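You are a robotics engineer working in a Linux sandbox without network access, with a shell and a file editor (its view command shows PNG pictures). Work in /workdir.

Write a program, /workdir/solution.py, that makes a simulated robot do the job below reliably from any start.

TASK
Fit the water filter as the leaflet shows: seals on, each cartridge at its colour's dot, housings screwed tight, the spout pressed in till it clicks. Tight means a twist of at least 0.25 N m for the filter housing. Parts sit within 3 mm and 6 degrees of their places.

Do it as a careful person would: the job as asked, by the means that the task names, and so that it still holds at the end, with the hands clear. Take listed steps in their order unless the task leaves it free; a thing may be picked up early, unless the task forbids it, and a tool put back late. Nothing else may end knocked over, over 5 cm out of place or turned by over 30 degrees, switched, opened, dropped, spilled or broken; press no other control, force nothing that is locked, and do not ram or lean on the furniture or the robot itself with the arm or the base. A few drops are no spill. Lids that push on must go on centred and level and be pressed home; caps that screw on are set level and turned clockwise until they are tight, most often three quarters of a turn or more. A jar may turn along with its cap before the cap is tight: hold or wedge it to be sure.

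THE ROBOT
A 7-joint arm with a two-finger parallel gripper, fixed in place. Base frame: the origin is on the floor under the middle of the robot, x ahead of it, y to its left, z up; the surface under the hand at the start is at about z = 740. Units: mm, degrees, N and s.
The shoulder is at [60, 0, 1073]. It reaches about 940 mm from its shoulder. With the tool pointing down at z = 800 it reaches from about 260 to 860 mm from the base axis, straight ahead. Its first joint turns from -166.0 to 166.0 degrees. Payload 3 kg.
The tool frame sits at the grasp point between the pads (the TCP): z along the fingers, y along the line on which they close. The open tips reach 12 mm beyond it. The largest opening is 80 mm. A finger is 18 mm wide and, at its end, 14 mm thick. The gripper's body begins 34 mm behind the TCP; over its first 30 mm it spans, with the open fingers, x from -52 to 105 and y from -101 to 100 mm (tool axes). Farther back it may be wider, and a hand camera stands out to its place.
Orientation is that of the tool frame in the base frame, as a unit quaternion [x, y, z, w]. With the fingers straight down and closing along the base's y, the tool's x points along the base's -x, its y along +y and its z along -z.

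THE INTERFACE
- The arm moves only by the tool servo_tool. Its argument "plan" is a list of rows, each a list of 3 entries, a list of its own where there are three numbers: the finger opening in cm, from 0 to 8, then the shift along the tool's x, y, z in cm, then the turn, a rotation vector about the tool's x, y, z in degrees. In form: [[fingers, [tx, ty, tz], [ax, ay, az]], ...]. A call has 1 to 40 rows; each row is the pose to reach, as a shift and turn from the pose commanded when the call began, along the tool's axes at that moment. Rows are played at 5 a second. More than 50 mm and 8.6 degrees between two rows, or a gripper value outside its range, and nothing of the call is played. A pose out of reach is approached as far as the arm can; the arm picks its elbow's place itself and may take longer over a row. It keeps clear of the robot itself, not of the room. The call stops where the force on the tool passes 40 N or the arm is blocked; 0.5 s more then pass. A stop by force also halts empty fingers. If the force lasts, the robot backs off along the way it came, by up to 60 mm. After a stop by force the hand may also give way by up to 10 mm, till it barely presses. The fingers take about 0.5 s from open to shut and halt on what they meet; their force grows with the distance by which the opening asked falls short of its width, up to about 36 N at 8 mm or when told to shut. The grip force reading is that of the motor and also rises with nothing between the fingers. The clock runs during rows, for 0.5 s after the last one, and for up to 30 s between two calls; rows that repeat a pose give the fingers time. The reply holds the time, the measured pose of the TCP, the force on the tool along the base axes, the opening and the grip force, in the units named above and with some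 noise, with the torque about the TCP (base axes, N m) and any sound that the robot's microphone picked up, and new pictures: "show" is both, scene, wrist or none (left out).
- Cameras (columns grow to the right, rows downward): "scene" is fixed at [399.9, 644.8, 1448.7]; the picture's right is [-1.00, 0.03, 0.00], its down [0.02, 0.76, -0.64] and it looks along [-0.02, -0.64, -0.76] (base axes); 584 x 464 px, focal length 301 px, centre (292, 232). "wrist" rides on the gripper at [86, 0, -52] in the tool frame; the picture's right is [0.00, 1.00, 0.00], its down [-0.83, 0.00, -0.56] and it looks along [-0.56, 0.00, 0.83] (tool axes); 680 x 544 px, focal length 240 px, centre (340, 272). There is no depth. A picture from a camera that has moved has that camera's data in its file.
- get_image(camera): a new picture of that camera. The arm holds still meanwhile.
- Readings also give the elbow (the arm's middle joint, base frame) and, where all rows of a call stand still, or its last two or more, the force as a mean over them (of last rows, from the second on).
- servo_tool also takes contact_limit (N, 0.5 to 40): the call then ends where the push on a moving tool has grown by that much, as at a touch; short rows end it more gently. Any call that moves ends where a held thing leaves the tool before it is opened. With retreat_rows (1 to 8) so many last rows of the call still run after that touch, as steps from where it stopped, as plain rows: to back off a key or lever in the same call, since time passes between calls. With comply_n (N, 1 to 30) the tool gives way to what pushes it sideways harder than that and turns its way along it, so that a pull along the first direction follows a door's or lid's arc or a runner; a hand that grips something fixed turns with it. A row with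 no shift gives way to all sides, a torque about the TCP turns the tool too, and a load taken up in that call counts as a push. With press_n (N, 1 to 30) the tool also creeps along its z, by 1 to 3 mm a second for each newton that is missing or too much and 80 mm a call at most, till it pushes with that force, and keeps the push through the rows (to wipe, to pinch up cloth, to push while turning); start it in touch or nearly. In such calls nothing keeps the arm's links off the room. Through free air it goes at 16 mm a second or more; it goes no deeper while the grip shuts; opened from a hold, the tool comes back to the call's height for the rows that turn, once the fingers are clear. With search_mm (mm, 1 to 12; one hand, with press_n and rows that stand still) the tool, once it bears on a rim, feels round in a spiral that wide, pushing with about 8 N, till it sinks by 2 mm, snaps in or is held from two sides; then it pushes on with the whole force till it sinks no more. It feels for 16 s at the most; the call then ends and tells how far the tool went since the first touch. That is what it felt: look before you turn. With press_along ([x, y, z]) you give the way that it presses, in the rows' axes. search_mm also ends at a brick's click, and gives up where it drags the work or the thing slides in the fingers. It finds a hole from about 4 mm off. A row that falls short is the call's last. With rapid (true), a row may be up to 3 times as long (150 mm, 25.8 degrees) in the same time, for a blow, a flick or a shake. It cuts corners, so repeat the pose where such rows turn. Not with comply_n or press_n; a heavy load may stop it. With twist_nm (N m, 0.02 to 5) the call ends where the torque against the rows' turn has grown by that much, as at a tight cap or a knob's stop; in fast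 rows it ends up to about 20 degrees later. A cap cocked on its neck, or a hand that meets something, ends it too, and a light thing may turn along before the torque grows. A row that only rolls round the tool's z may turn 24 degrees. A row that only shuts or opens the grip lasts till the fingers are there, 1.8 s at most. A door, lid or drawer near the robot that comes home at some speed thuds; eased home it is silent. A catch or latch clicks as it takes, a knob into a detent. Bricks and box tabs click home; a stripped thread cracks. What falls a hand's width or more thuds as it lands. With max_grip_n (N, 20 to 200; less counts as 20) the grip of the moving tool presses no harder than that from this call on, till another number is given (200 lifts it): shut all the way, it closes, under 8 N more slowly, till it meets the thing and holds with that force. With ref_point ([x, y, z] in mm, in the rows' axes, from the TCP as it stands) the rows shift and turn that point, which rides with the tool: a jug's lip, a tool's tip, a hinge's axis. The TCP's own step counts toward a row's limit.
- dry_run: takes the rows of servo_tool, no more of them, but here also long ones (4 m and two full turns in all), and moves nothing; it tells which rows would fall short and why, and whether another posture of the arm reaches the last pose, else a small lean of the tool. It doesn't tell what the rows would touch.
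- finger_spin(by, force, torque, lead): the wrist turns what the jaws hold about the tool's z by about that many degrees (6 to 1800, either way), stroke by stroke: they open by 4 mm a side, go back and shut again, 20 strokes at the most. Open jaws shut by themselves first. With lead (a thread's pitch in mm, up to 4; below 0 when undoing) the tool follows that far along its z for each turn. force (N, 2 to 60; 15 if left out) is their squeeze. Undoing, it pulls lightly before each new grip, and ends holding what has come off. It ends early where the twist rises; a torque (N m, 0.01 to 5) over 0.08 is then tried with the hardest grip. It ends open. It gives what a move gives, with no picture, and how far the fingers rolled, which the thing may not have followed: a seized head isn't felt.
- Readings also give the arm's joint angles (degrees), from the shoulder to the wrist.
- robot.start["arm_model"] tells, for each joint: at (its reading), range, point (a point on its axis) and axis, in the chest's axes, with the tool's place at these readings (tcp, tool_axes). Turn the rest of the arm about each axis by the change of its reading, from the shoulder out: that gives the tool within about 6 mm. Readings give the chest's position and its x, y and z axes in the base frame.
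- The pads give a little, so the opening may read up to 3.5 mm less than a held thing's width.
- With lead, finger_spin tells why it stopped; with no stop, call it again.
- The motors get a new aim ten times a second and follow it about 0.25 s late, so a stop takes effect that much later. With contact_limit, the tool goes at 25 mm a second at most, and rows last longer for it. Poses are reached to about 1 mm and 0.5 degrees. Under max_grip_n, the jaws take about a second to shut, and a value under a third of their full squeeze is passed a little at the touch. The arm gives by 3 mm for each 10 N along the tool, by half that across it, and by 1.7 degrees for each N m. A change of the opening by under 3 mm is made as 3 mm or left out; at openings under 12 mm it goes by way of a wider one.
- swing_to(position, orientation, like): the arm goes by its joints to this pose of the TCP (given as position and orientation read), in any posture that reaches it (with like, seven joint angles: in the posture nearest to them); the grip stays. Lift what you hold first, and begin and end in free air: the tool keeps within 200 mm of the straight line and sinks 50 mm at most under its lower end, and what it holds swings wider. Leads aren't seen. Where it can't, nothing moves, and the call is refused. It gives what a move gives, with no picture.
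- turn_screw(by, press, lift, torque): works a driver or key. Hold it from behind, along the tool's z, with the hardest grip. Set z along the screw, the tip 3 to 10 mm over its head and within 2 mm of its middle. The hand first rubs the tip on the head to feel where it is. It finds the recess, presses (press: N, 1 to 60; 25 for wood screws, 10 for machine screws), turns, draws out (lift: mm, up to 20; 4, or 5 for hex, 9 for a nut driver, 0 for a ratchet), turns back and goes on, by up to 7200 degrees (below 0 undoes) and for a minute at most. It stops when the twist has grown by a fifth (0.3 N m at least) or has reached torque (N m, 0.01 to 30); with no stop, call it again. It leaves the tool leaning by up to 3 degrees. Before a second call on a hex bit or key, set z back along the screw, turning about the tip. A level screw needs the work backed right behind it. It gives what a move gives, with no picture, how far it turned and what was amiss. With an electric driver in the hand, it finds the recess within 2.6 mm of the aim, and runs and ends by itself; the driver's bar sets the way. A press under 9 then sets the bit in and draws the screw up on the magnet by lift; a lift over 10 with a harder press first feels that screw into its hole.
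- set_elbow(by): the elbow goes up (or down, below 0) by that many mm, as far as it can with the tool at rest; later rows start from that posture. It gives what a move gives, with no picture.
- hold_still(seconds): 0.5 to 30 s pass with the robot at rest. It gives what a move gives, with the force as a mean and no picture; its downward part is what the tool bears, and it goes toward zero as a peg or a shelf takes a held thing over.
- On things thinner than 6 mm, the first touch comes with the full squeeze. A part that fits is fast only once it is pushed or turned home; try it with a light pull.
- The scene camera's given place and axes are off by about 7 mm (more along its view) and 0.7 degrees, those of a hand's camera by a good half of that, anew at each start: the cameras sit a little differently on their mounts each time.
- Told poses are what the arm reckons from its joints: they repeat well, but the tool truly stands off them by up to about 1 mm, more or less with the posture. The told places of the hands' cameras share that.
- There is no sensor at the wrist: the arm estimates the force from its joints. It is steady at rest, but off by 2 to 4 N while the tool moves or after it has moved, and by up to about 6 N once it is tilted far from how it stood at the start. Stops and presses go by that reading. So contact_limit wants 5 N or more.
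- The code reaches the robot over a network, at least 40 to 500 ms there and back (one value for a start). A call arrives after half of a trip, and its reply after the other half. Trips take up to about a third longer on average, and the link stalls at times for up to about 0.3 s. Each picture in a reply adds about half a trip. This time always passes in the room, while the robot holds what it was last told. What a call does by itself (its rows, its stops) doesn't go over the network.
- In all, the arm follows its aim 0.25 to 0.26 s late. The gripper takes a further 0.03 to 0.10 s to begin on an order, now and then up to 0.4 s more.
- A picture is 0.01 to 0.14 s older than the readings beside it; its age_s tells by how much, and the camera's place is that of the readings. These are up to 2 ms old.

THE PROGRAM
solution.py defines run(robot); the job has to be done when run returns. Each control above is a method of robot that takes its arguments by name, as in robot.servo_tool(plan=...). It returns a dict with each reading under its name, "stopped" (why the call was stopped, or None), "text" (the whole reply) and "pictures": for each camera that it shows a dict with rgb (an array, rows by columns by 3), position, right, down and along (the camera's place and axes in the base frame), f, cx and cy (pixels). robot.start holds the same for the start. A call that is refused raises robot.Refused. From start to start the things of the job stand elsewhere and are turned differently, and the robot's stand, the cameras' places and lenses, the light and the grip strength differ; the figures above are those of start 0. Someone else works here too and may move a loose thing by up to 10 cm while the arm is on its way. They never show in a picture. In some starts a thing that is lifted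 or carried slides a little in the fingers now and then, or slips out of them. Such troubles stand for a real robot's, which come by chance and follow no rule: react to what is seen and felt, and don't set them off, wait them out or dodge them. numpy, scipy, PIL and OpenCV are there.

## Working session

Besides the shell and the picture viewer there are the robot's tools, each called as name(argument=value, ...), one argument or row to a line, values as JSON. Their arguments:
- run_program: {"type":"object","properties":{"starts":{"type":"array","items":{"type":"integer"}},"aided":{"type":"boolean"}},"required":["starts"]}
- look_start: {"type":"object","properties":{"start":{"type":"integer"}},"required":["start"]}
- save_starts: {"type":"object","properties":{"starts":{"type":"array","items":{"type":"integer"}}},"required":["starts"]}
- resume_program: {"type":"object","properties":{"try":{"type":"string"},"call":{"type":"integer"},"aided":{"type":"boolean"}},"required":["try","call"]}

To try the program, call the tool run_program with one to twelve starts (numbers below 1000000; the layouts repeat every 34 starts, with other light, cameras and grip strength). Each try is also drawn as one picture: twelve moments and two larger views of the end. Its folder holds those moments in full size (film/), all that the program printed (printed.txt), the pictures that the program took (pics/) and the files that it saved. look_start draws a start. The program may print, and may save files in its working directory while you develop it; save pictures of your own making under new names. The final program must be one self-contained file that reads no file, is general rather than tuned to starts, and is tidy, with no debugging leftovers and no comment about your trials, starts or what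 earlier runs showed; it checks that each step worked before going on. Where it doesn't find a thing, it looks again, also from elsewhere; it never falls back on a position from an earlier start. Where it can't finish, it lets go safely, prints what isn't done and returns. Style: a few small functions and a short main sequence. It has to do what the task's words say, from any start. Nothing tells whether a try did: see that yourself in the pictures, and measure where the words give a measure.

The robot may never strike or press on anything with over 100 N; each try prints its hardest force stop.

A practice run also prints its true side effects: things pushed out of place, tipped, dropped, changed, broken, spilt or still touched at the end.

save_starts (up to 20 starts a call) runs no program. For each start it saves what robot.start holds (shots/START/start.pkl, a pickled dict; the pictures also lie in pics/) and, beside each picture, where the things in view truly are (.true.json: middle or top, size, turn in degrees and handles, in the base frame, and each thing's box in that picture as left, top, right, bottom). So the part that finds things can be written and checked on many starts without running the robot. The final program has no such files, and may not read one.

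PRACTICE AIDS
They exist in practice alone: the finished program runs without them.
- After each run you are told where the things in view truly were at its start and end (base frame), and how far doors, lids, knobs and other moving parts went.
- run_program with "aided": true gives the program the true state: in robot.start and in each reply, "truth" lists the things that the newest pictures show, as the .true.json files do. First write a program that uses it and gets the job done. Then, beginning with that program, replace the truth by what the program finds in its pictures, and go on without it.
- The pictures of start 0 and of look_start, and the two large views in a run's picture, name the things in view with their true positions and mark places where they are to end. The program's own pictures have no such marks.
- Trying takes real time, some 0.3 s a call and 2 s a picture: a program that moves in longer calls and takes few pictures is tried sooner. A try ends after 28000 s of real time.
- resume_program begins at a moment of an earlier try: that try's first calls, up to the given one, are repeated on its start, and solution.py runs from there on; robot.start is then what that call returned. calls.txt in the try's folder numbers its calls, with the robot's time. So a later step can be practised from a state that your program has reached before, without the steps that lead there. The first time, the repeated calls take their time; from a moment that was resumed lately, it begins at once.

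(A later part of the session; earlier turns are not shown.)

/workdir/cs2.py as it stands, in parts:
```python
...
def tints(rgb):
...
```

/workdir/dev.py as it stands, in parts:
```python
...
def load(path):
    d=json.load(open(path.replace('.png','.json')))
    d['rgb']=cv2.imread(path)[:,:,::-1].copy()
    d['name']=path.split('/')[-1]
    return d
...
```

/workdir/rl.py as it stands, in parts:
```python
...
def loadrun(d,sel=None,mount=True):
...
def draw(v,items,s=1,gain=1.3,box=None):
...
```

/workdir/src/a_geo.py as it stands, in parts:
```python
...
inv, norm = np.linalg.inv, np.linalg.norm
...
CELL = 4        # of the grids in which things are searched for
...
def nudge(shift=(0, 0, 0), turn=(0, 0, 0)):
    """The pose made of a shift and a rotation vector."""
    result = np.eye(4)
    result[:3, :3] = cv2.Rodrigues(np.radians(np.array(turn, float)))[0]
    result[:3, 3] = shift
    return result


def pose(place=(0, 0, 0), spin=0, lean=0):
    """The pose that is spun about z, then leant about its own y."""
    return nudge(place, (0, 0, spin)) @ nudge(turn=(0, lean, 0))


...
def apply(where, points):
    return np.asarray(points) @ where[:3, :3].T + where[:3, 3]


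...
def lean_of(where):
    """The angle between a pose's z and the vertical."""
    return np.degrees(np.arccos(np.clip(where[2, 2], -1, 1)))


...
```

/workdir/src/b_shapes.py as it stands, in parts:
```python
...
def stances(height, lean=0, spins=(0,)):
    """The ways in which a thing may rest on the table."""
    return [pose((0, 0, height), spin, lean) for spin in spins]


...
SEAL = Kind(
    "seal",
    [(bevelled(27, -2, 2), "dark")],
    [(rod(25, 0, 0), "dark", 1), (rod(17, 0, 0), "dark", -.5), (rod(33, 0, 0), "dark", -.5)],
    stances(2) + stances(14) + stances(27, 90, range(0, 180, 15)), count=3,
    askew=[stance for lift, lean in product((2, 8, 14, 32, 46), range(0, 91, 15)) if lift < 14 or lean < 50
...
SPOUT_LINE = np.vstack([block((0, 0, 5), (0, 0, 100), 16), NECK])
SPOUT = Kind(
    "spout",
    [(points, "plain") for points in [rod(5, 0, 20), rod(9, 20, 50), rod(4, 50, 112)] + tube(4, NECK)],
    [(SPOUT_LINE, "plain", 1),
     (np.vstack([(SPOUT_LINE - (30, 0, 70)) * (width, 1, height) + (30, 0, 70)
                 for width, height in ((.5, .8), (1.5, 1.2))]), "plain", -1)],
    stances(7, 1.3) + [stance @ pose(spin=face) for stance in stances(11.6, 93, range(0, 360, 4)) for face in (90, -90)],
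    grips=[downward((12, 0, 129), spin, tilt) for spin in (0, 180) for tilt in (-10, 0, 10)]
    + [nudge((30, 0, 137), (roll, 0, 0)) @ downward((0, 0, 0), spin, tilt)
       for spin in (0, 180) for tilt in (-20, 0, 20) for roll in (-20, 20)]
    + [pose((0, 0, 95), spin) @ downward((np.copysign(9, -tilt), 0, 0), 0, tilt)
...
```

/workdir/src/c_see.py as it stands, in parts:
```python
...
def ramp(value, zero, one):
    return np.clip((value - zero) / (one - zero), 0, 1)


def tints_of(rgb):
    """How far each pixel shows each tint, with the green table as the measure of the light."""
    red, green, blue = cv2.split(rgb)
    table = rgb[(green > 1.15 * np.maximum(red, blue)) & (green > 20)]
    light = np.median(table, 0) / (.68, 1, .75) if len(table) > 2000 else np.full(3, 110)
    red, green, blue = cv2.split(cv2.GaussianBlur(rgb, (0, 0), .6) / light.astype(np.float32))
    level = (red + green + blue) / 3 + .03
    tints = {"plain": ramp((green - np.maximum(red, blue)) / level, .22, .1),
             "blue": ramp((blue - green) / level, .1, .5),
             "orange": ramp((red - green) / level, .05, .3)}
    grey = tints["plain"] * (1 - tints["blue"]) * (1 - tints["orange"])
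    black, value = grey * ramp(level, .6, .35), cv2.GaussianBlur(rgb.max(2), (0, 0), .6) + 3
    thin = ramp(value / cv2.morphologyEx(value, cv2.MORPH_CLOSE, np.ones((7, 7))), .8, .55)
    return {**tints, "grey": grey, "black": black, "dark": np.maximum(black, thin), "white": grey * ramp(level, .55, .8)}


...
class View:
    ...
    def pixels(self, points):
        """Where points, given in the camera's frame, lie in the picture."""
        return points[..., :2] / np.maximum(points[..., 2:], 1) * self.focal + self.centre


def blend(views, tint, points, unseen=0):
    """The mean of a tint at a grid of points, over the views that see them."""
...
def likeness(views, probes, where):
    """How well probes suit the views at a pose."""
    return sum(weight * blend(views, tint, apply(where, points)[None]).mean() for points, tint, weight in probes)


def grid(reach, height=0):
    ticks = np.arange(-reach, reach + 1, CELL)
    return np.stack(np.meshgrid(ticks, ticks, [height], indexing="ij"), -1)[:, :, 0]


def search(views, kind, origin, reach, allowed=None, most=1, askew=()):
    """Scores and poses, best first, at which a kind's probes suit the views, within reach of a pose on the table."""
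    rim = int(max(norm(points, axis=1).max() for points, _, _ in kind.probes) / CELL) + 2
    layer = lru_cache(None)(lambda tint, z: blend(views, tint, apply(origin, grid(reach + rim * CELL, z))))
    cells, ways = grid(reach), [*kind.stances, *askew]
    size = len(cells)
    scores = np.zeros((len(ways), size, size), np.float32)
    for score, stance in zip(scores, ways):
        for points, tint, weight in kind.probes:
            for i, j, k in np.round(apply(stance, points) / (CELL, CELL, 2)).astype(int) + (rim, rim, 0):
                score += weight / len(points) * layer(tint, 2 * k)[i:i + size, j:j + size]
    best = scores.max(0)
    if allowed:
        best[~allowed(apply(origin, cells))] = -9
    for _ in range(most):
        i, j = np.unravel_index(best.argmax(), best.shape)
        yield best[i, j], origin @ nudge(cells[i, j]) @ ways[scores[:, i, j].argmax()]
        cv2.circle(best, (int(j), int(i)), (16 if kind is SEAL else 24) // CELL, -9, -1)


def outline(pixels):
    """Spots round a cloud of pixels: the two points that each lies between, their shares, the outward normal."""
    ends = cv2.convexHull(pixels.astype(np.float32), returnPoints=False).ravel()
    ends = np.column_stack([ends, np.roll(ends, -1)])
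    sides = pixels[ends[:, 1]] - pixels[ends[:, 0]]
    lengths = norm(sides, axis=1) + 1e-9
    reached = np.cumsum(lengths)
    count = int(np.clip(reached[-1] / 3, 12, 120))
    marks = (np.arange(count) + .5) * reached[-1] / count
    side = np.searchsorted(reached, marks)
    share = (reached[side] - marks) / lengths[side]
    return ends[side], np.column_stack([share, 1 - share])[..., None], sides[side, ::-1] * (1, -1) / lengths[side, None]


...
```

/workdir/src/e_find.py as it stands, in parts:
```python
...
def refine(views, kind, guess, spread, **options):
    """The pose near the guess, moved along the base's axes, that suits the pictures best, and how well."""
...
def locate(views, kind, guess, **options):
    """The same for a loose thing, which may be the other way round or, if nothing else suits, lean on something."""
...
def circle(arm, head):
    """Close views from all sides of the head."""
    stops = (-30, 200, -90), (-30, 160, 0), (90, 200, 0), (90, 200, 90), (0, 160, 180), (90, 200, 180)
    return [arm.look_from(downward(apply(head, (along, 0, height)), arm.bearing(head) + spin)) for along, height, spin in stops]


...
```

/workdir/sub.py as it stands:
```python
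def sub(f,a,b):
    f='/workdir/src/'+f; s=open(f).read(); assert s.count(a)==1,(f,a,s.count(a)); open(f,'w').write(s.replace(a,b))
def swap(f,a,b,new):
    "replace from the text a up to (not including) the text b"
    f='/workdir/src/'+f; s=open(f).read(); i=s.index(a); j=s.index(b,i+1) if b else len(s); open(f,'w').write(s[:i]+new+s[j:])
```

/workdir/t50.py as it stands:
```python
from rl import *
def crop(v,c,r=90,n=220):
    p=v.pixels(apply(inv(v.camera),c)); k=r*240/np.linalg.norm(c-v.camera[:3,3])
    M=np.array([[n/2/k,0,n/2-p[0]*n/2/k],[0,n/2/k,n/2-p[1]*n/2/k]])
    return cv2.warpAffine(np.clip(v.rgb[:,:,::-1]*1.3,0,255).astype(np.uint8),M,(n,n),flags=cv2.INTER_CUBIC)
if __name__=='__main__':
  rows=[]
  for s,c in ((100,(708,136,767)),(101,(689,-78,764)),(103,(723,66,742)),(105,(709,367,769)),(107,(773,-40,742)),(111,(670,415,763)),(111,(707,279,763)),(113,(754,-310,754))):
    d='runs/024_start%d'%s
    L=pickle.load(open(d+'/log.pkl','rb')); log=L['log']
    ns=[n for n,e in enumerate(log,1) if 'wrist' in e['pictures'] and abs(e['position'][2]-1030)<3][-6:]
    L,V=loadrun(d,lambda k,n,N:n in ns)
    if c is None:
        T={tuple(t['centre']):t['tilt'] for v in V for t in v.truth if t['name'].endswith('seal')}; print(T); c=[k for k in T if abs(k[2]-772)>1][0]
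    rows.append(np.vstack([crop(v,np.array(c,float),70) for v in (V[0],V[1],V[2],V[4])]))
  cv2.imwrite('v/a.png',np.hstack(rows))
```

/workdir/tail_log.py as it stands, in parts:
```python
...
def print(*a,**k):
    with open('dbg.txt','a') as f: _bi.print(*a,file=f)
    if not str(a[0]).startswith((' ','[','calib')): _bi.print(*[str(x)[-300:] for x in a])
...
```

run_program(
  starts=[0,1,2,3,5,6,7,8],
  aided=true,
)

```text
start 0: the program ran to its end; ended at 895 s after 439 calls; force stops 0; side effects: none; picture: runs/027_start0/film.png
truly, at the start (base frame, mm): black seal middle [727.0, 327.0, 754.0], turned -81.0 degrees; white cartridge middle [641.0, 460.0, 775.0], turned 84.0 degrees; black seal middle [739.0, 247.0, 754.0], turned -81.0 degrees; black cartridge middle [596.0, 398.0, 775.0], turned 103.0 degrees; black seal middle [751.0, 168.0, 754.0], turned -81.0 degrees; orange cartridge middle [423.0, 302.0, 775.0], turned -91.0 degrees; filter housing middle [455.0, -57.0, 767.0], turned 119.0 degrees; filter housing middle [633.0, -210.0, 767.0], turned -90.0 degrees; filter housing middle [710.0, -90.0, 767.0], turned -6.0 degrees; spout middle [774.0, 0.0, 818.0], turned 1.0 degrees
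truly, at the end (base frame, mm): black seal middle [727.0, 327.0, 754.0], turned -81.0 degrees; white cartridge middle [641.0, 460.0, 775.0], turned 84.0 degrees; black seal middle [739.0, 247.0, 754.0], turned -81.0 degrees; black cartridge middle [596.0, 398.0, 775.0], turned 103.0 degrees; black seal middle [751.0, 168.0, 754.0], turned -81.0 degrees; orange cartridge middle [423.0, 302.0, 775.0], turned -91.0 degrees; filter housing middle [455.0, -57.0, 767.0], turned 119.0 degrees; filter housing middle [633.0, -210.0, 767.0], turned -90.0 degrees; filter housing middle [710.0, -90.0, 767.0], turned -6.0 degrees; spout middle [607.0, 35.0, 841.0], turned -90.0 degrees; spout stand middle [772.0, 29.0, 754.0], turned -86.0 degrees; leaflet middle [927.0, 157.0, 873.0], turned -92.0 degrees; seal rest middle [739.0, 247.0, 746.0], turned -81.0 degrees
A try failed: dropped
A try failed: no spout was found
A try failed: no spout was found
A try failed: no spout was found
A try failed: no spout was found
A try failed: no spout was found
A try failed: no spout was found
A try failed: no spout was found
A try failed: no spout was found
A try failed: no spout was found
A try failed: no spout was found
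A try failed: no spout was found
FAILED too many tries failed

start 1: the program ran to its end; ended at 1101 s after 434 calls; force stops 0; side effects: none; picture: runs/027_start1/film.png
truly, at the start (base frame, mm): black seal middle [787.0, 219.0, 754.0], turned -94.0 degrees; white cartridge middle [539.0, 395.0, 775.0], turned -154.0 degrees; black seal middle [781.0, 140.0, 754.0], turned -94.0 degrees; black cartridge middle [722.0, 303.0, 775.0], turned 169.0 degrees; black seal middle [775.0, 60.0, 754.0], turned -94.0 degrees; orange cartridge middle [433.0, 203.0, 775.0], turned -19.0 degrees; filter housing middle [441.0, -174.0, 767.0], turned -173.0 degrees; filter housing middle [532.0, -344.0, 767.0], turned -10.0 degrees; filter housing middle [677.0, -261.0, 767.0], turned -85.0 degrees; spout middle [760.0, -146.0, 818.0], turned 18.0 degrees
truly, at the end (base frame, mm): black seal middle [787.0, 219.0, 754.0], turned -94.0 degrees; white cartridge middle [539.0, 395.0, 775.0], turned -154.0 degrees; black seal middle [781.0, 140.0, 754.0], turned -94.0 degrees; black cartridge middle [722.0, 303.0, 775.0], turned 169.0 degrees; black seal middle [775.0, 60.0, 754.0], turned -94.0 degrees; orange cartridge middle [433.0, 203.0, 775.0], turned -19.0 degrees; filter housing middle [441.0, -174.0, 767.0], turned -173.0 degrees; filter housing middle [532.0, -344.0, 767.0], turned -10.0 degrees; filter housing middle [677.0, -261.0, 767.0], turned -85.0 degrees; spout middle [661.0, -99.0, 763.0], turned -60.0 degrees; spout stand middle [750.0, -118.0, 754.0], turned -70.0 degrees; leaflet middle [932.0, 29.0, 873.0], turned -90.0 degrees; seal rest middle [781.0, 140.0, 746.0], turned -94.0 degrees
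A try failed: dropped
A try failed: no spout was found
A try failed: no spout was found
A try failed: no spout was found
A try failed: no spout was found
A try failed: no spout was found
A try failed: no spout was found
A try failed: no spout was found
A try failed: no spout was found
A try failed: no spout was found
A try failed: no spout was found
A try failed: no spout was found
FAILED too many tries failed

start 2: the program ran to its end; ended at 1342 s after 599 calls; force stops 0; side effects: none; picture: runs/027_start2/film.png
truly, at the start (base frame, mm): black seal middle [833.0, -225.0, 754.0], turned -132.0 degrees; white cartridge middle [845.0, -34.0, 775.0], turned 66.0 degrees; black seal middle [779.0, -285.0, 754.0], turned -132.0 degrees; black cartridge middle [911.0, -83.0, 775.0], turned 88.0 degrees; black seal middle [726.0, -344.0, 754.0], turned -132.0 degrees; orange cartridge middle [680.0, -45.0, 775.0], turned 5.0 degrees; filter housing middle [447.0, -280.0, 767.0], turned 57.0 degrees; filter housing middle [419.0, -447.0, 790.0], turned -145.0 degrees; filter housing middle [526.0, -542.0, 767.0], turned 67.0 degrees; spout middle [608.0, -432.0, 818.0], turned -60.0 degrees
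truly, at the end (base frame, mm): black seal middle [833.0, -225.0, 754.0], turned -132.0 degrees; white cartridge middle [845.0, -34.0, 775.0], turned 66.0 degrees; black seal middle [779.0, -285.0, 754.0], turned -132.0 degrees; black cartridge middle [911.0, -83.0, 775.0], turned 88.0 degrees; black seal middle [726.0, -344.0, 754.0], turned -132.0 degrees; orange cartridge middle [680.0, -45.0, 775.0], turned 5.0 degrees; filter housing middle [447.0, -280.0, 767.0], turned 57.0 degrees; filter housing middle [419.0, -447.0, 790.0], turned -145.0 degrees; filter housing middle [526.0, -542.0, 767.0], turned 67.0 degrees; spout middle [539.0, -405.0, 749.0], turned 148.0 degrees; spout stand middle [634.0, -417.0, 754.0], turned -150.0 degrees; seal rest middle [779.0, -285.0, 746.0], turned -132.0 degrees; leaflet middle [872.0, -435.0, 873.0], turned -136.0 degrees
A try failed: dropped
A try failed: the grip on the spout reads 0.0 mm
A try failed: the grip on the spout reads 0.0 mm
A try failed: the grip on the spout reads 0.0 mm
A try failed: the grip on the spout reads 0.0 mm
A try failed: the grip on the spout reads 0.0 mm
A try failed: the grip on the spout reads 0.0 mm
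A try failed: the grip on the spout reads 0.0 mm
A try failed: the grip on the spout reads 0.0 mm
A try failed: the grip on the spout reads 0.0 mm
A try failed: the grip on the spout reads 0.0 mm
A try failed: the grip on the spout reads 0.0 mm
FAILED too many tries failed

start 3: the program ran to its end; ended at 211 s after 99 calls; force stops 0; side effects: none; picture: runs/027_start3/film.png
truly, at the start (base frame, mm): black seal middle [749.0, 404.0, 754.0], turned -90.0 degrees; white cartridge middle [566.0, 543.0, 775.0], turned -131.0 degrees; black seal middle [749.0, 324.0, 754.0], turned -90.0 degrees; black cartridge middle [724.0, 496.0, 775.0], turned 178.0 degrees; black seal middle [749.0, 244.0, 754.0], turned -90.0 degrees; orange cartridge middle [504.0, 444.0, 775.0], turned 180.0 degrees; filter housing middle [487.0, 85.0, 767.0], turned -4.0 degrees; filter housing middle [563.0, -40.0, 767.0], turned -168.0 degrees; filter housing middle [690.0, 16.0, 767.0], turned 84.0 degrees; spout middle [750.0, 95.0, 818.0], turned -4.0 degrees
truly, at the end (base frame, mm): black seal middle [749.0, 404.0, 754.0], turned -90.0 degrees; white cartridge middle [566.0, 543.0, 775.0], turned -131.0 degrees; black seal middle [749.0, 324.0, 754.0], turned -90.0 degrees; black cartridge middle [724.0, 496.0, 775.0], turned 178.0 degrees; black seal middle [749.0, 244.0, 754.0], turned -90.0 degrees; orange cartridge middle [504.0, 444.0, 775.0], turned 180.0 degrees; filter housing middle [487.0, 85.0, 767.0], turned -4.0 degrees; filter housing middle [563.0, -40.0, 767.0], turned -168.0 degrees; filter housing middle [690.0, 16.0, 767.0], turned 84.0 degrees; spout middle [610.0, 135.0, 841.0], turned -90.0 degrees; spout stand middle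 [752.0, 124.0, 754.0], turned -93.0 degrees; seal rest middle [749.0, 324.0, 746.0], turned -90.0 degrees; leaflet middle [917.0, 226.0, 873.0], turned -89.0 degrees
A try failed: dropped
all done; drops 1

start 5: the program ran to its end; ended at 950 s after 434 calls; force stops 0; side effects: none; picture: runs/027_start5/film.png
truly, at the start (base frame, mm): black seal middle [822.0, 184.0, 754.0], turned -90.0 degrees; white cartridge middle [705.0, 335.0, 775.0], turned -96.0 degrees; black seal middle [822.0, 104.0, 754.0], turned -90.0 degrees; black cartridge middle [577.0, 238.0, 775.0], turned -109.0 degrees; black seal middle [822.0, 24.0, 754.0], turned -90.0 degrees; orange cartridge middle [518.0, 158.0, 775.0], turned 160.0 degrees; filter housing middle [553.0, -242.0, 767.0], turned 40.0 degrees; filter housing middle [769.0, -383.0, 767.0], turned -15.0 degrees; filter housing middle [768.0, -263.0, 767.0], turned 48.0 degrees; spout middle [802.0, -145.0, 818.0], turned 7.0 degrees
truly, at the end (base frame, mm): black seal middle [822.0, 184.0, 754.0], turned -90.0 degrees; white cartridge middle [705.0, 335.0, 775.0], turned -96.0 degrees; black seal middle [822.0, 104.0, 754.0], turned -90.0 degrees; black cartridge middle [577.0, 238.0, 775.0], turned -109.0 degrees; black seal middle [822.0, 24.0, 754.0], turned -90.0 degrees; orange cartridge middle [518.0, 158.0, 775.0], turned 160.0 degrees; filter housing middle [553.0, -242.0, 767.0], turned 40.0 degrees; filter housing middle [769.0, -383.0, 767.0], turned -15.0 degrees; filter housing middle [768.0, -263.0, 767.0], turned 48.0 degrees; spout middle [742.0, -197.0, 749.0], turned -161.0 degrees; spout stand middle [796.0, -116.0, 754.0], turned -81.0 degrees; leaflet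 middle [976.0, -31.0, 873.0], turned -92.0 degrees; seal rest middle [822.0, 104.0, 746.0], turned -90.0 degrees
A try failed: dropped
A try failed: there is no way to take the spout
A try failed: there is no way to take the spout
A try failed: there is no way to take the spout
A try failed: there is no way to take the spout
A try failed: there is no way to take the spout
A try failed: there is no way to take the spout
A try failed: there is no way to take the spout
A try failed: there is no way to take the spout
A try failed: there is no way to take the spout
A try failed: there is no way to take the spout
A try failed: there is no way to take the spout
FAILED too many tries failed

start 6: the program ran to its end; ended at 313 s after 145 calls; force stops 0; side effects: none; picture: runs/027_start6/film.png
truly, at the start (base frame, mm): black seal middle [757.0, 302.0, 754.0], turned -102.0 degrees; white cartridge middle [584.0, 498.0, 775.0], turned -155.0 degrees; black seal middle [740.0, 223.0, 754.0], turned -102.0 degrees; black cartridge middle [650.0, 447.0, 775.0], turned 179.0 degrees; black seal middle [724.0, 145.0, 754.0], turned -102.0 degrees; orange cartridge middle [575.0, 337.0, 775.0], turned 25.0 degrees; filter housing middle [557.0, -144.0, 767.0], turned -14.0 degrees; filter housing middle [676.0, -221.0, 767.0], turned 76.0 degrees; filter housing middle [688.0, -94.0, 790.0], turned -92.0 degrees; spout middle [752.0, -34.0, 818.0], turned 11.0 degrees
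truly, at the end (base frame, mm): black seal middle [757.0, 302.0, 754.0], turned -102.0 degrees; white cartridge middle [584.0, 498.0, 775.0], turned -155.0 degrees; black seal middle [740.0, 223.0, 754.0], turned -102.0 degrees; black cartridge middle [650.0, 447.0, 775.0], turned 179.0 degrees; black seal middle [724.0, 145.0, 754.0], turned -102.0 degrees; orange cartridge middle [575.0, 337.0, 775.0], turned 25.0 degrees; filter housing middle [557.0, -144.0, 767.0], turned -14.0 degrees; filter housing middle [676.0, -221.0, 767.0], turned 76.0 degrees; filter housing middle [428.0, -307.0, 790.0], turned -126.0 degrees; spout middle [610.0, 35.0, 841.0], turned -91.0 degrees; spout stand middle [746.0, -6.0, 754.0], turned -79.0 degrees; seal rest middle [740.0, 223.0, 746.0], turned -102.0 degrees; leaflet middle [917.0, 176.0, 873.0], turned -92.0 degrees
A try failed: dropped
all done; drops 1

start 7: the program ran to its end; ended at 913 s after 434 calls; force stops 0; side effects: none; picture: runs/027_start7/film.png
truly, at the start (base frame, mm): black seal middle [767.0, 298.0, 754.0], turned -92.0 degrees; white cartridge middle [534.0, 446.0, 775.0], turned 46.0 degrees; black seal middle [764.0, 218.0, 754.0], turned -92.0 degrees; black cartridge middle [723.0, 416.0, 775.0], turned 145.0 degrees; black seal middle [761.0, 138.0, 754.0], turned -92.0 degrees; orange cartridge middle [526.0, 284.0, 775.0], turned -122.0 degrees; filter housing middle [485.0, -67.0, 767.0], turned 179.0 degrees; filter housing middle [614.0, -190.0, 767.0], turned 172.0 degrees; filter housing middle [827.0, -165.0, 767.0], turned -17.0 degrees; spout middle [714.0, -3.0, 818.0], turned -22.0 degrees
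truly, at the end (base frame, mm): black seal middle [767.0, 298.0, 754.0], turned -92.0 degrees; white cartridge middle [534.0, 446.0, 775.0], turned 46.0 degrees; black seal middle [764.0, 218.0, 754.0], turned -92.0 degrees; black cartridge middle [723.0, 416.0, 775.0], turned 145.0 degrees; black seal middle [761.0, 138.0, 754.0], turned -92.0 degrees; orange cartridge middle [526.0, 284.0, 775.0], turned -122.0 degrees; filter housing middle [485.0, -67.0, 767.0], turned 179.0 degrees; filter housing middle [614.0, -190.0, 767.0], turned 172.0 degrees; filter housing middle [827.0, -165.0, 767.0], turned -17.0 degrees; spout middle [659.0, -104.0, 748.0], turned -173.0 degrees; spout stand middle [725.0, 25.0, 754.0], turned -113.0 degrees; leaflet middle [919.0, 126.0, 873.0], turned -93.0 degrees; seal rest middle [764.0, 218.0, 746.0], turned -92.0 degrees
A try failed: dropped
A try failed: there is no way to take the spout
A try failed: there is no way to take the spout
A try failed: there is no way to take the spout
A try failed: there is no way to take the spout
A try failed: there is no way to take the spout
A try failed: there is no way to take the spout
A try failed: there is no way to take the spout
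A try failed: there is no way to take the spout
A try failed: there is no way to take the spout
A try failed: there is no way to take the spout
A try failed: there is no way to take the spout
FAILED too many tries failed

start 8: the program ran to its end; ended at 902 s after 435 calls; force stops 0; side effects: none; picture: runs/027_start8/film.png
truly, at the start (base frame, mm): black seal middle [748.0, 299.0, 754.0], turned -97.0 degrees; white cartridge middle [542.0, 508.0, 775.0], turned 145.0 degrees; black seal middle [739.0, 220.0, 754.0], turned -97.0 degrees; black cartridge middle [620.0, 422.0, 775.0], turned -149.0 degrees; black seal middle [730.0, 140.0, 754.0], turned -97.0 degrees; orange cartridge middle [456.0, 389.0, 775.0], turned 96.0 degrees; filter housing middle [568.0, -56.0, 767.0], turned -149.0 degrees; filter housing middle [575.0, -205.0, 767.0], turned -78.0 degrees; filter housing middle [764.0, -182.0, 767.0], turned 93.0 degrees; spout middle [751.0, -15.0, 818.0], turned 12.0 degrees
truly, at the end (base frame, mm): black seal middle [748.0, 299.0, 754.0], turned -97.0 degrees; white cartridge middle [542.0, 508.0, 775.0], turned 145.0 degrees; black seal middle [739.0, 220.0, 754.0], turned -97.0 degrees; black cartridge middle [620.0, 422.0, 775.0], turned -149.0 degrees; black seal middle [730.0, 140.0, 754.0], turned -97.0 degrees; orange cartridge middle [456.0, 389.0, 775.0], turned 96.0 degrees; filter housing middle [568.0, -56.0, 767.0], turned -149.0 degrees; filter housing middle [575.0, -205.0, 767.0], turned -78.0 degrees; filter housing middle [764.0, -182.0, 767.0], turned 93.0 degrees; spout middle [561.0, 10.0, 764.0], turned -158.0 degrees; spout stand middle [744.0, 14.0, 754.0], turned -77.0 degrees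; seal rest middle [739.0, 220.0, 746.0], turned -97.0 degrees; leaflet middle [928.0, 161.0, 873.0], turned -91.0 degrees
A try failed: dropped
A try failed: no spout was found
A try failed: no spout was found
A try failed: no spout was found
A try failed: no spout was found
A try failed: no spout was found
A try failed: no spout was found
A try failed: no spout was found
A try failed: no spout was found
A try failed: no spout was found
A try failed: no spout was found
A try failed: no spout was found
FAILED too many tries failed
```

```bash
cd /workdir; export OMP_NUM_THREADS=1 OPENBLAS_NUM_THREADS=1; for s in 0 1 2 3 5 6 7 8; do echo "$s $(grep -h DROPPED runs/027_start$s/dbg.txt) $(grep -h loose runs/027_start$s/dbg.txt | sed -n 2p | grep -o "('spo[^)]*)]")"; done; grep -m3 "take spout" runs/027_start2/dbg.txt; cat > t62.py <<'E'
from t50 import *
ims=[]
for s in (0,1,2,5,7,8):
    d='runs/027_start%d'%s
    L=pickle.load(open(d+'/log.pkl','rb')); log=L['log']
    n0=[n for n,e in enumerate(log,1) if 'wrist' in e['pictures'] and abs(e['position'][2]-1030)<3]
    ns=[n for n,e in enumerate(log,1) if 'wrist' in e['pictures'] and 55<n<90]
    L,V=loadrun(d,lambda k,n,N:n in ns)
    T=[t for v in V for t in v.truth if t['name']=='spout'][-1]; c=np.array(T['centre'],float); print(s,T)
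    v=min(V[6:],key=lambda v:norm((v.camera[:3,3]-c)[:2])); ims.append(crop(v,c,130,400))
cv2.imwrite('v/a.png',np.vstack([np.hstack(ims[:3]),np.hstack(ims[3:])]))
E
python t62.py | cut -c1-200
```

```text
0    DROPPED [((155, -30, 101), 3)] 
1    DROPPED [((190, 22, 23), 94)] 
2    DROPPED [((245, 29, 9), 94)] ('spo', 186, 105, 7, 1)]
3    DROPPED [((195, 109, 78), 1)] ('spo', 166, 113, 7, 1)]
5    DROPPED [((238, 55, 9), 94)] ('spo', 187, 112, 12, 93)]
6    DROPPED [((224, 96, 8), 93)] ('spo', 158, 56, 12, 93)]
7    DROPPED [((294, 20, 8), 93)] ('spo', 256, 87, 12, 93)]
8    DROPPED [((180, -76, 24), 100)] 
   take spout [ 633.76 -416.02  747.  ] moved [0.05 0.04 0.  ] T[-0.1 -1.1  0.4] tilt 1/1 yaw -0.1
   take spout [ 633.98 -416.89  747.  ] moved [-0.33 -0.13  0.  ] T[-69.   -2.3 -68.6] tilt 94/1 yaw -93.3
   take spout [ 634.05 -417.14  747.  ] moved [-0.02 -0.44  0.  ] T[-68.9  -1.7 -68.6] tilt 94/1 yaw -94.2
0 {'name': 'spout', 'centre': [607.0, 35.0, 841.0], 'size': [18.0, 74.0, 141.0], 'yaw': -90.0, 'tilt': 3, 'foot_top_z': [768.0, 913.0]}
1 {'name': 'spout', 'centre': [661.0, -99.0, 763.0], 'size': [18.0, 74.0, 141.0], 'yaw': -60.0, 'tilt': 94, 'foot_top_z': [732.0, 795.0]}
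2 {'name': 'spout', 'centre': [539.0, -405.0, 749.0], 'size': [18.0, 74.0, 141.0], 'yaw': 148.0, 'tilt': 94, 'foot_top_z': [735.0, 764.0]}
5 {'name': 'spout', 'centre': [742.0, -197.0, 749.0], 'size': [18.0, 74.0, 141.0], 'yaw': -161.0, 'tilt': 94, 'foot_top_z': [735.0, 763.0]}
7 {'name': 'spout', 'centre': [659.0, -104.0, 748.0], 'size': [18.0, 74.0, 141.0], 'yaw': -173.0, 'tilt': 93, 'foot_top_z': [735.0, 761.0]}
8 {'name': 'spout', 'centre': [561.0, 10.0, 764.0], 'size': [18.0, 74.0, 141.0], 'yaw': -158.0, 'tilt': 100, 'foot_top_z': [731.0, 798.0]}
```

View /workdir/v/a.png

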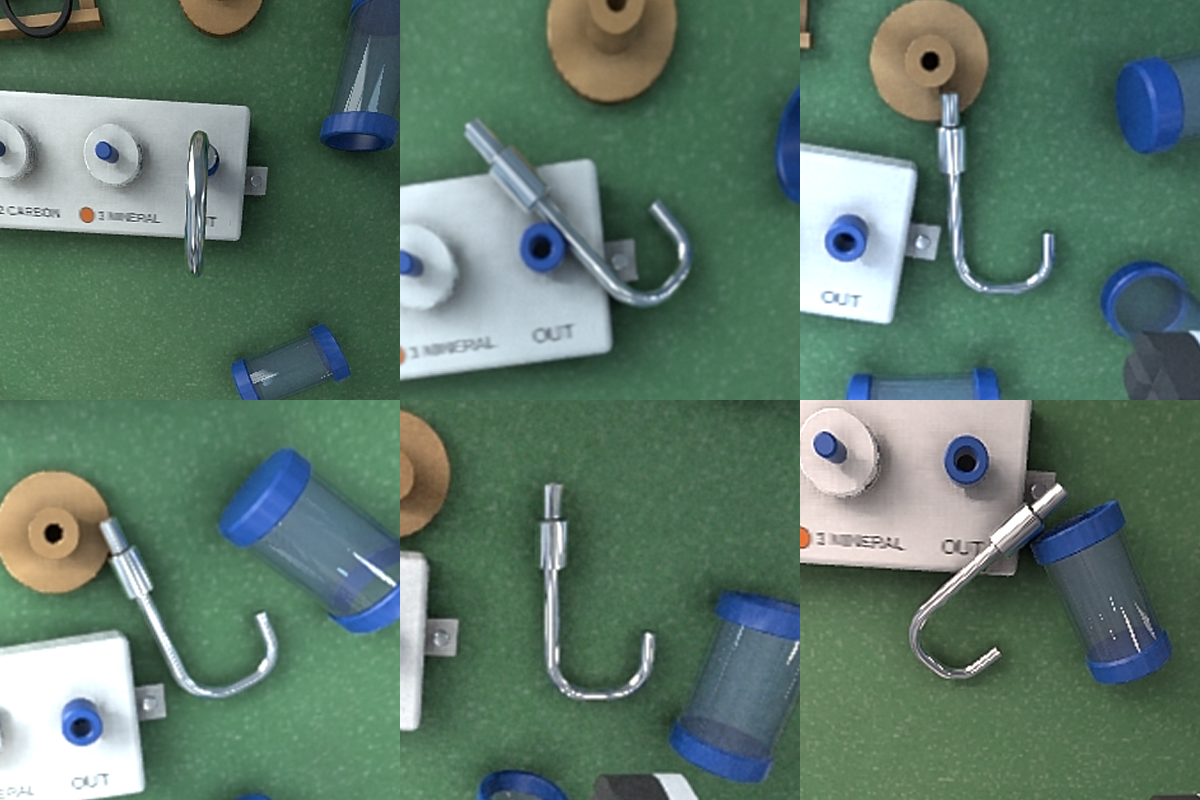

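```bash
cd /workdir; export OMP_NUM_THREADS=1 OPENBLAS_NUM_THREADS=1; grep -B4 DROPPED runs/027_start0/dbg.txt | cut -c1-150; grep -h "press\|lowered" runs/027_start[36]/dbg.txt | cut -c1-150; grep -m3 "in stand" runs/027_start2/dbg.txt; cat > t63.py <<'E'
from t50 import *
def shiny(v):
    value=cv2.GaussianBlur(v.rgb.max(2),(0,0),.6)+3; k=np.ones((5,5))
    busy=ramp(cv2.erode(value,k)/cv2.dilate(value,k),.8,.6)
    return v.tints['grey']*busy
if __name__=='__main__':
  ims=[]
  for s in (0,1,2,5,7,8):
    d='runs/027_start%d'%s
    L=pickle.load(open(d+'/log.pkl','rb')); log=L['log']
    ns=[n for n,e in enumerate(log,1) if 'wrist' in e['pictures'] and 55<n<90]
    L,V=loadrun(d,lambda k,n,N:n in ns)
    T=[t for v in V for t in v.truth if t['name']=='spout'][-1]; c=np.array(T['centre'],float)
    v=min(V[6:],key=lambda v:norm((v.camera[:3,3]-c)[:2])); v.rgb=np.repeat(shiny(v)[...,None]*196,3,2); ims.append(crop(v,c,130,400))
  cv2.imwrite('v/a.png',np.vstack([np.hstack(ims[:3]),np.hstack(ims[3:])]))
E
python t63.py | cut -c1-200
```

```text
   choose spo 7 1/0/89 0/0/356
   spout in stand 0.87 T[0.4 0.  0.4] tilt 1/1 yaw -1.6
   take spout [772.27  29.54 747.  ] moved [-0.29 -0.01  0.  ] T[0.4 0.  0.4] tilt 1/1 yaw -1.6
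   carry at 740
   DROPPED [((155, -30, 101), 3)]
   lowered [ 0.08  0.04 -0.  ] [0.1, 1.9, 0.2] T[0.4 0.5 0.7] tilt 0/0 yaw -0.3
   press 15 [625.7 135.2 897.8] snap [-2.0, 0.1, 13.5] T[ 0.4 -0.5 -0.3] tilt 0/0 yaw 0.0
   lowered [-0.02 -0.07 -0.53] [-0.4, 0.2, 0.3] T[-0.8 -0.2  0.5] tilt 0/0
   lowered [-0.56  0.27 19.19] [-0.3, 2.2, 2.2] T[0.1 0.  1.1] tilt 1/1 yaw -0.4
   lowered [0.58 0.02 3.69] [-0.5, 0.8, 1.5] T[0.3 0.  0.8] tilt 1/2 yaw -0.0
   lowered [ 0.18 -0.21  0.2 ] [-0.5, 1.4, 1.7] T[-0.8  0.   0.6] tilt 0/0 yaw 0.0
   press 15 [627.6  35.4 899.3] None [-4.1, 1.2, 15.3] T[ 0.8 -0.2  0.7] tilt 1/0 yaw -1.1
   press 20 [626.2  34.8 898. ] snap [-10.0, -0.2, 19.1] T[-0.2 -0.2 -0.3] tilt 0/0 yaw -1.1
   spout in stand 0.92 T[-0.6 -0.3  0.4] tilt 1/1 yaw -1.9
   spout in stand 0.9 T[-0.1 -1.1  0.4] tilt 1/1 yaw -0.1
   spout in stand 0.8 T[-69.2  -2.1 -68.6] tilt 94/1 yaw -94.0
```

View /workdir/v/a.png

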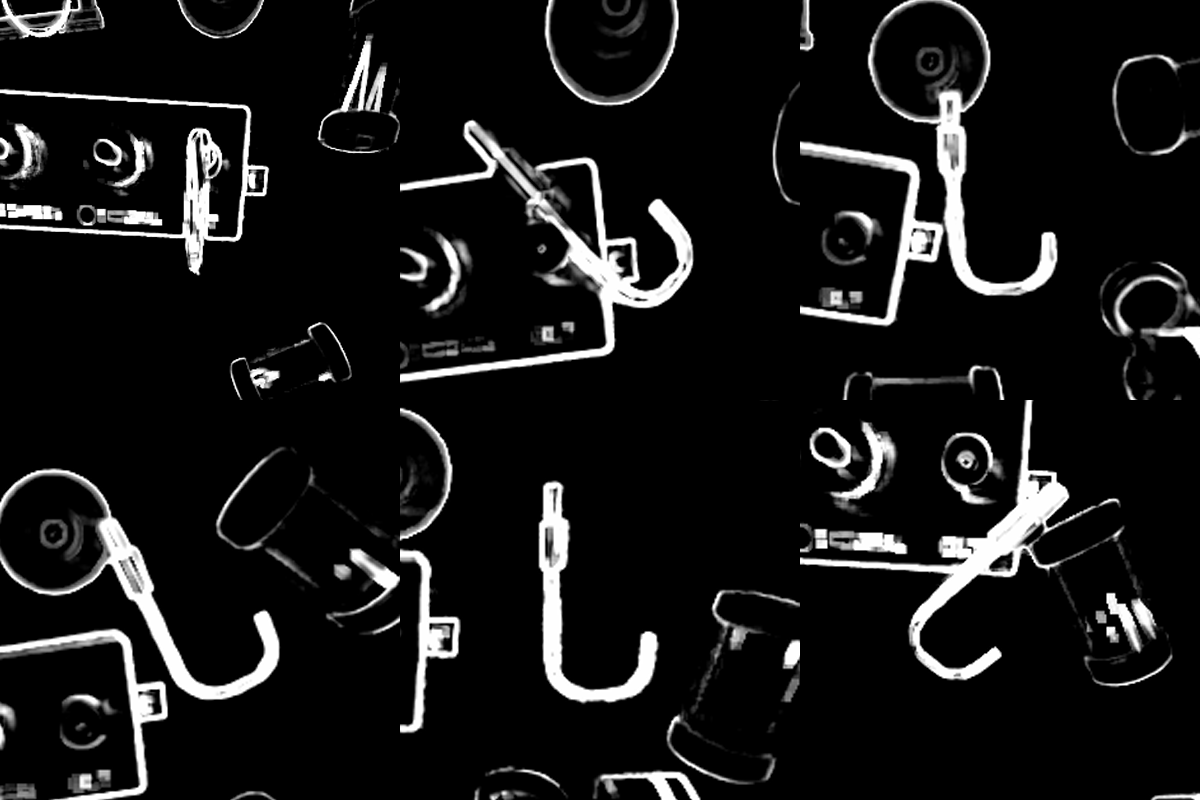

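```bash
cd /workdir; export OMP_NUM_THREADS=1 OPENBLAS_NUM_THREADS=1; python - <<'E'
from sub import *
sub('c_see.py','''    return {**tints, "grey": grey, "black": black, "dark": np.maximum(black, thin), "white": grey * ramp(level, .55, .8)}''',
'''    streaked = ramp(cv2.erode(value, np.ones((5, 5))) / cv2.dilate(value, np.ones((5, 5))), .8, .6)
    return {**tints, "grey": grey, "black": black, "white": grey * ramp(level, .55, .8),
            "dark": np.maximum(black, thin), "chrome": grey * streaked}''')
swap('c_see.py','def search(','def outline(','''def search(views, kind, origin, reach, allowed=None, most=1, askew=()):
    """Scores and poses, best first, at which a kind's probes suit the views, within reach of a pose on the table."""
    rim = int(max(norm(points, axis=1).max() for points, _, _ in kind.probes) / CELL) + 25
    layer = lru_cache(None)(lambda tint, z: blend(views, tint, apply(origin, grid(reach + rim * CELL, z))))
    cells, ways = grid(reach), [*kind.stances, *askew]
    size = len(cells)
    best, which = np.full((size, size), -9, np.float32), np.zeros((size, size), int)
    for number, stance in enumerate(ways):
        score = np.zeros_like(best)
        for points, tint, weight in kind.probes:
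            for i, j, k in np.round(apply(stance, points) / (CELL, CELL, 2)).astype(int) + (rim, rim, 0):
                score += weight / len(points) * layer(tint, 2 * k)[i:i + size, j:j + size]
        which[score > best] = number
        best = np.maximum(best, score)
    if allowed:
        best[~allowed(apply(origin, cells))] = -9
    for _ in range(most):
        i, j = np.unravel_index(best.argmax(), best.shape)
        yield best[i, j], origin @ nudge(cells[i, j]) @ ways[which[i, j]]
        cv2.circle(best, (int(j), int(i)), (16 if kind is SEAL else 24) // CELL, -9, -1)


''')
sub('c_see.py','/ CELL) + 25','/ CELL) + 2')
sub('b_shapes.py','''    [(SPOUT_LINE, "plain", 1),''','''    [(SPOUT_LINE, "chrome", 1),''')
sub('b_shapes.py','''((.5, .8), (1.5, 1.2))]), "plain", -1)],''','''((.5, .8), (1.5, 1.2))]), "chrome", -1)],''')
sub('b_shapes.py','''for face in (90, -90)],
''','''for face in (90, -90)],
    askew=[stance @ pose(spin=face) for lean, lift in product((75, 90, 105), (20, 35)) for face in (70, 90, 110, -70, -90, -110)
           for stance in stances(lift - 80 * np.cos(np.radians(lean)), lean, range(0, 360, 6))],
''')
E
cat > t64.py <<'E'
from t50 import *
from multiprocessing import Pool
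def one(s):
    d='runs/027_start%d'%s
    L=pickle.load(open(d+'/log.pkl','rb')); log=L['log']; H=L['state']['head']
    n0=[n for n,e in enumerate(log,1) if 'wrist' in e['pictures'] and abs(e['position'][2]-1030)<3 and n>40][0]
    ns=[n for n,e in enumerate(log,1) if 'wrist' in e['pictures'] and n>=n0][:12]
    L,V=loadrun(d,lambda k,n,N:n in ns); wide,close=V[:6],V[6:]
    T=[t for v in V for t in v.truth if t['name']=='spout'][-1]; c=np.array(T['centre'],float); out='%d tilt %d\n'%(s,T['tilt'])
    for views,G in ((wide,lambda:search(wide,SPOUT,H,640,lambda p:apply(inv(H),p)[...,1]<220,3)),(close,lambda:search(close,SPOUT,H@nudge((40,40,0)),300,lambda p:apply(inv(H),p)[...,1]<220,4,SPOUT.askew))):
        t0=time.time()
        for sc,g in G():
            w,su=locate(views,SPOUT,g); w2,su2=refine(views,SPOUT,g,(20,20,10,15,15,20),any_edge=.3)
            out+='  %.2f | %.2f %s %d | %.2f %s %d\n'%(sc,su,(apply(w,(28,0,71.3))-c).round(),lean_of(w),su2,(apply(w2,(28,0,71.3))-c).round(1),lean_of(w2))
        out+='  %.0fs\n'%(time.time()-t0)
    return out
with Pool(2) as p: print(''.join(p.map(one,(0,1,2,6,8))))
E
timeout 570 python t64.py
```

```text
0 tilt 3
  0.60 | 0.00 [-592.  637.  -93.] 93 | 0.20 [-583.2  633.8  -86.9] 91
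  0.56 | 0.00 [-592.  612.  -93.] 93 | 0.25 [-589.5  601.2  -92.8] 93
  0.55 | 0.17 [-220. -509.  -93.] 93 | 0.36 [-220.7 -509.   -91.8] 86
  2s
  0.54 | 0.12 [248.  -1. -69.] 105 | 0.21 [248.    0.9 -73.7] 105
  0.53 | 0.18 [ 45.  33. -71.] 90 | 0.35 [ 48.2  29.7 -76.2] 89
  0.53 | 0.13 [ 44. 225. -81.] 90 | 0.34 [ 45.8 227.9 -85.6] 89
  0.50 | 0.13 [248.  47. -59.] 75 | 0.26 [247.3  41.2 -63.1] 72
  3s
1 tilt 94
  0.71 | 0.19 [-456.    0.  -15.] 93 | 0.35 [-465.6   10.9  -19.8] 97
  0.71 | 0.13 [-354. -476.  -15.] 93 | 0.43 [-365.6 -481.4  -17.7] 91
  0.59 | 0.14 [-498.  324.  -15.] 93 | 0.24 [-496.7  320.2  -16. ] 91
  2s
  0.63 | 0.23 [202. -16.   7.] 90 | 0.29 [201.3 -15.2   8.4] 89
  0.56 | 0.16 [202.  37. -13.] 90 | 0.22 [200.8  33.9 -13.9] 90
  0.54 | 0.18 [202.  10.   7.] 90 | 0.27 [203.   12.8   4.4] 87
  0.51 | 0.16 [204. 274. -15.] 93 | 0.27 [204.4 275.7 -24.4] 87
  3s
2 tilt 94
  0.84 | 0.38 [ 1.  0. -1.] 93 | 0.57 [ 0.1  1.  -0.5] 94
  0.58 | 0.26 [-1. -1. -1.] 93 | 0.31 [-2.  -1.8 -0.9] 92
  0.58 | 0.26 [-6. -8. -1.] 93 | 0.34 [-4.9 -5.  -1.9] 91
  2s
  0.87 | 0.49 [ 0.  0. -1.] 93 | 0.51 [ 0.5 -0.3  0.7] 93
  0.62 | 0.25 [ 3. 16. 13.] 105 | 0.38 [-0.7 13.7  9.8] 106
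  0.58 | 0.24 [-12. -14.  -1.] 93 | 0.28 [-12.1 -14.1  -2. ] 92
  0.58 | 0.16 [96. 43.  1.] 90 | 0.35 [98.4 41.2 -3.5] 88
  3s
6 tilt 93
  0.70 | 0.32 [-1.  1. -0.] 93 | 0.52 [-0.7  1.  -0.1] 91
  0.54 | 0.15 [-346. -442.   -0.] 93 | 0.22 [-349.7 -444.4   -1.2] 93
  0.54 | 0.15 [-318. -442.   -0.] 93 | 0.25 [-319.4 -442.8   -0.7] 89
  2s
  0.74 | 0.48 [-1.  0. -0.] 93 | 0.62 [-1.2 -0.2 -0.9] 92
  0.60 | 0.27 [ 9.  2. -0.] 93 | 0.41 [9.5 2.9 2.1] 92
  0.56 | 0.25 [ 7.  2. -0.] 93 | 0.38 [6.3 2.5 1.7] 93
  0.56 | 0.27 [10.  1. -0.] 93 | 0.44 [10.   2.2  0.3] 92
  3s
8 tilt 100
  0.57 | 0.00 [-552.  660.  -16.] 93 | 0.23 [-560.8  659.6  -20.6] 94
  0.56 | 0.20 [-168. -484.  -16.] 93 | 0.33 [-165.4 -479.4  -11.7] 85
  0.54 | 0.13 [-177. -484.  -16.] 93 | 0.21 [-180.3 -483.4  -13.9] 95
  2s
  0.76 | 0.43 [-1.  2.  4.] 105 | 0.66 [0.1 0.2 0.2] 97
  0.54 | 0.33 [ 2. -4.  1.] 90 | 0.61 [ 0.7 -1.7 -0.1] 95
  0.53 | 0.36 [-10.  -8. -16.] 75 | 0.51 [ -7.3  -8.7 -10.1] 81
  0.52 | 0.12 [344. 334.  11.] 90 | 0.24 [341.4 322.6  10.2] 90
  3s
```

```bash
cd /workdir; export OMP_NUM_THREADS=1 OPENBLAS_NUM_THREADS=1; grep -h "support\|take\|choose" runs/027_start6/dbg.txt | cut -c1-120; python - <<'E'
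from sub import *
sub('b_shapes.py','''    askew=[stance @ pose(spin=face) for lean, lift in product((75, 90, 105), (20, 35)) for face in (70, 90, 110, -70, -90, -110)
''','''    askew=[stance @ pose(spin=face + roll) for lean, lift, face, roll in product((75, 90, 105), (20, 35), (90, -90), range(-40, 41, 20))
''')
sub('c_see.py','''        best[~allowed(apply(origin, cells))] = -9''','''        middles = np.array([apply(stance, kind.probes[0][0].mean(0)) for stance in ways])
        best[~allowed(apply(origin, cells + middles[which]))] = -9''')
sub('c_see.py','(16 if kind is SEAL else 24) // CELL','{SEAL: 16, SPOUT: 48}.get(kind, 24) // CELL')
E
sed -i 's/\[...,1\]<220/[...,1]<215/g; s/for views,G in ((wide.*),(close,/for views,G in ((close,/; s/SPOUT.askew))):/SPOUT.askew)),):/; s/(0,1,2,6,8)/(0,1,5,8)/' t64.py; timeout 570 python t64.py
```

```text
   choose spo 7 1/0/101 0/0/357
   take spout [746.35  -4.26 747.  ] moved [0.28 0.39 0.  ] T[-0.6 -0.8  0.4] tilt 1/1 yaw -1.2
   choose hou 0 0/0/39 0/0/40
   support 0.76
   take housing [681.9 -95.2 790. ] moved [-0.47  0.42  0.  ] T[ 0.1 -0.8  0. ] tilt 0/0
   choose spo 97 38/0/285 55/1/104
   support 0.64
   take spout [694.29  31.41 751.6 ] moved [-0.22 -0.63  0.  ] T[ 0.5 -0.3  0.1] tilt 93/93 yaw 178.8
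   choose spo 3 1/0/14 0/0/357
   take spout [746.17  -4.79 747.  ] moved [-0.22 -0.37  0.  ] T[0.2 0.2 0.4] tilt 1/1 yaw -0.4
0 tilt 3
  0.58 | 0.13 [243. -12. -61.] 105 | 0.24 [242.   -7.6 -64.2] 105
  0.53 | 0.18 [ 45.  33. -71.] 90 | 0.35 [ 48.2  29.7 -76.2] 89
  0.53 | 0.13 [ 44. 225. -81.] 90 | 0.34 [ 45.8 227.9 -85.6] 89
  0.51 | 0.13 [243.  41. -86.] 75 | 0.21 [242.2  34.2 -90.5] 70
  3s
1 tilt 94
  0.63 | 0.23 [202. -16.   7.] 90 | 0.29 [201.3 -15.2   8.4] 89
  0.56 | 0.16 [202.  37. -13.] 90 | 0.22 [200.8  33.9 -13.9] 90
  0.53 | 0.17 [-58.  66.  -8.] 75 | 0.31 [-59.1  63.  -11.2] 76
  0.51 | 0.16 [204. 274. -15.] 93 | 0.27 [204.4 275.7 -24.4] 87
  3s
5 tilt 94
  0.85 | 0.48 [-1.  2. -1.] 93 | 0.56 [-1.2  1.4 -1. ] 93
  0.60 | 0.15 [153.  91.  46.] 105 | 0.26 [152.   89.5  38.8] 107
  0.59 | 0.22 [158.  12.   4.] 105 | 0.27 [156.9  13.9   7.4] 106
  0.59 | 0.14 [153.  68.   6.] 75 | 0.28 [151.7  67.1   4.8] 76
  4s
8 tilt 100
  0.76 | 0.43 [-1.  2.  4.] 105 | 0.66 [0.1 0.2 0.2] 97
  0.57 | 0.14 [289.  63.  31.] 105 | 0.21 [287.5  62.4  24.7] 106
  0.53 | 0.36 [-10.  -8. -16.] 75 | 0.51 [ -7.3  -8.7 -10.1] 81
  0.53 | 0.14 [289.  83.  29.] 90 | 0.24 [288.4  77.1  24.9] 87
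  4s
```

```bash
cd /workdir; export OMP_NUM_THREADS=1 OPENBLAS_NUM_THREADS=1; cat > t65.py <<'E'
from t50 import *
d='runs/027_start1'
L=pickle.load(open(d+'/log.pkl','rb')); log=L['log']; H=L['state']['head']
n0=[n for n,e in enumerate(log,1) if 'wrist' in e['pictures'] and abs(e['position'][2]-1030)<3 and n>40][0]
ns=[n for n,e in enumerate(log,1) if 'wrist' in e['pictures'] and n>=n0][6:12]
L,V=loadrun(d,lambda k,n,N:n in ns); c=np.array([661,-99,763.])
for sc,g in search(V,SPOUT,H@nudge((40,40,0)),300,lambda p:norm((p-c)[...,:2],axis=-1)<60,3,SPOUT.askew):
    w,su=refine(V,SPOUT,g,(20,20,10,15,15,20),any_edge=.3)
    print(sc,su,apply(g,(28,0,71.3))-c,apply(w,(28,0,71.3))-c,lean_of(w),w[2,0],likeness(V,SPOUT.probes[:1],w),likeness(V,SPOUT.probes[1:],w))
    if 'best' not in dir(): best=w
ims=[]
for v in V[1:4]:
    p=v.pixels(apply(inv(v.camera),c)).astype(int); ims.append(draw(v,[(SPOUT,best)],2,box=(p[0]-90,p[1]-90,p[0]+90,p[1]+90)))
cv2.imwrite('v/a.png',np.hstack(ims))
E
timeout 570 python t65.py
```

```text
0.4452894 0.3242009132420091 [-14.09  14.8    8.5 ] [-13.51  12.85   6.7 ] 107.70603373661939 0.3309929426442223 0.6078024 -0.19741124
0.43289495 0.312 [-18.5   11.25   5.  ] [-17.82  13.27   3.81] 102.6206426377048 -0.41219852051472217 0.5255601 -0.12327957
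0.4039941 0.27921092564491656 [-48.34   9.12 -15.13] [-48.17  12.63 -18.65] 86.87897984070376 -0.18831440966176416 0.4783228 -0.17053398
```

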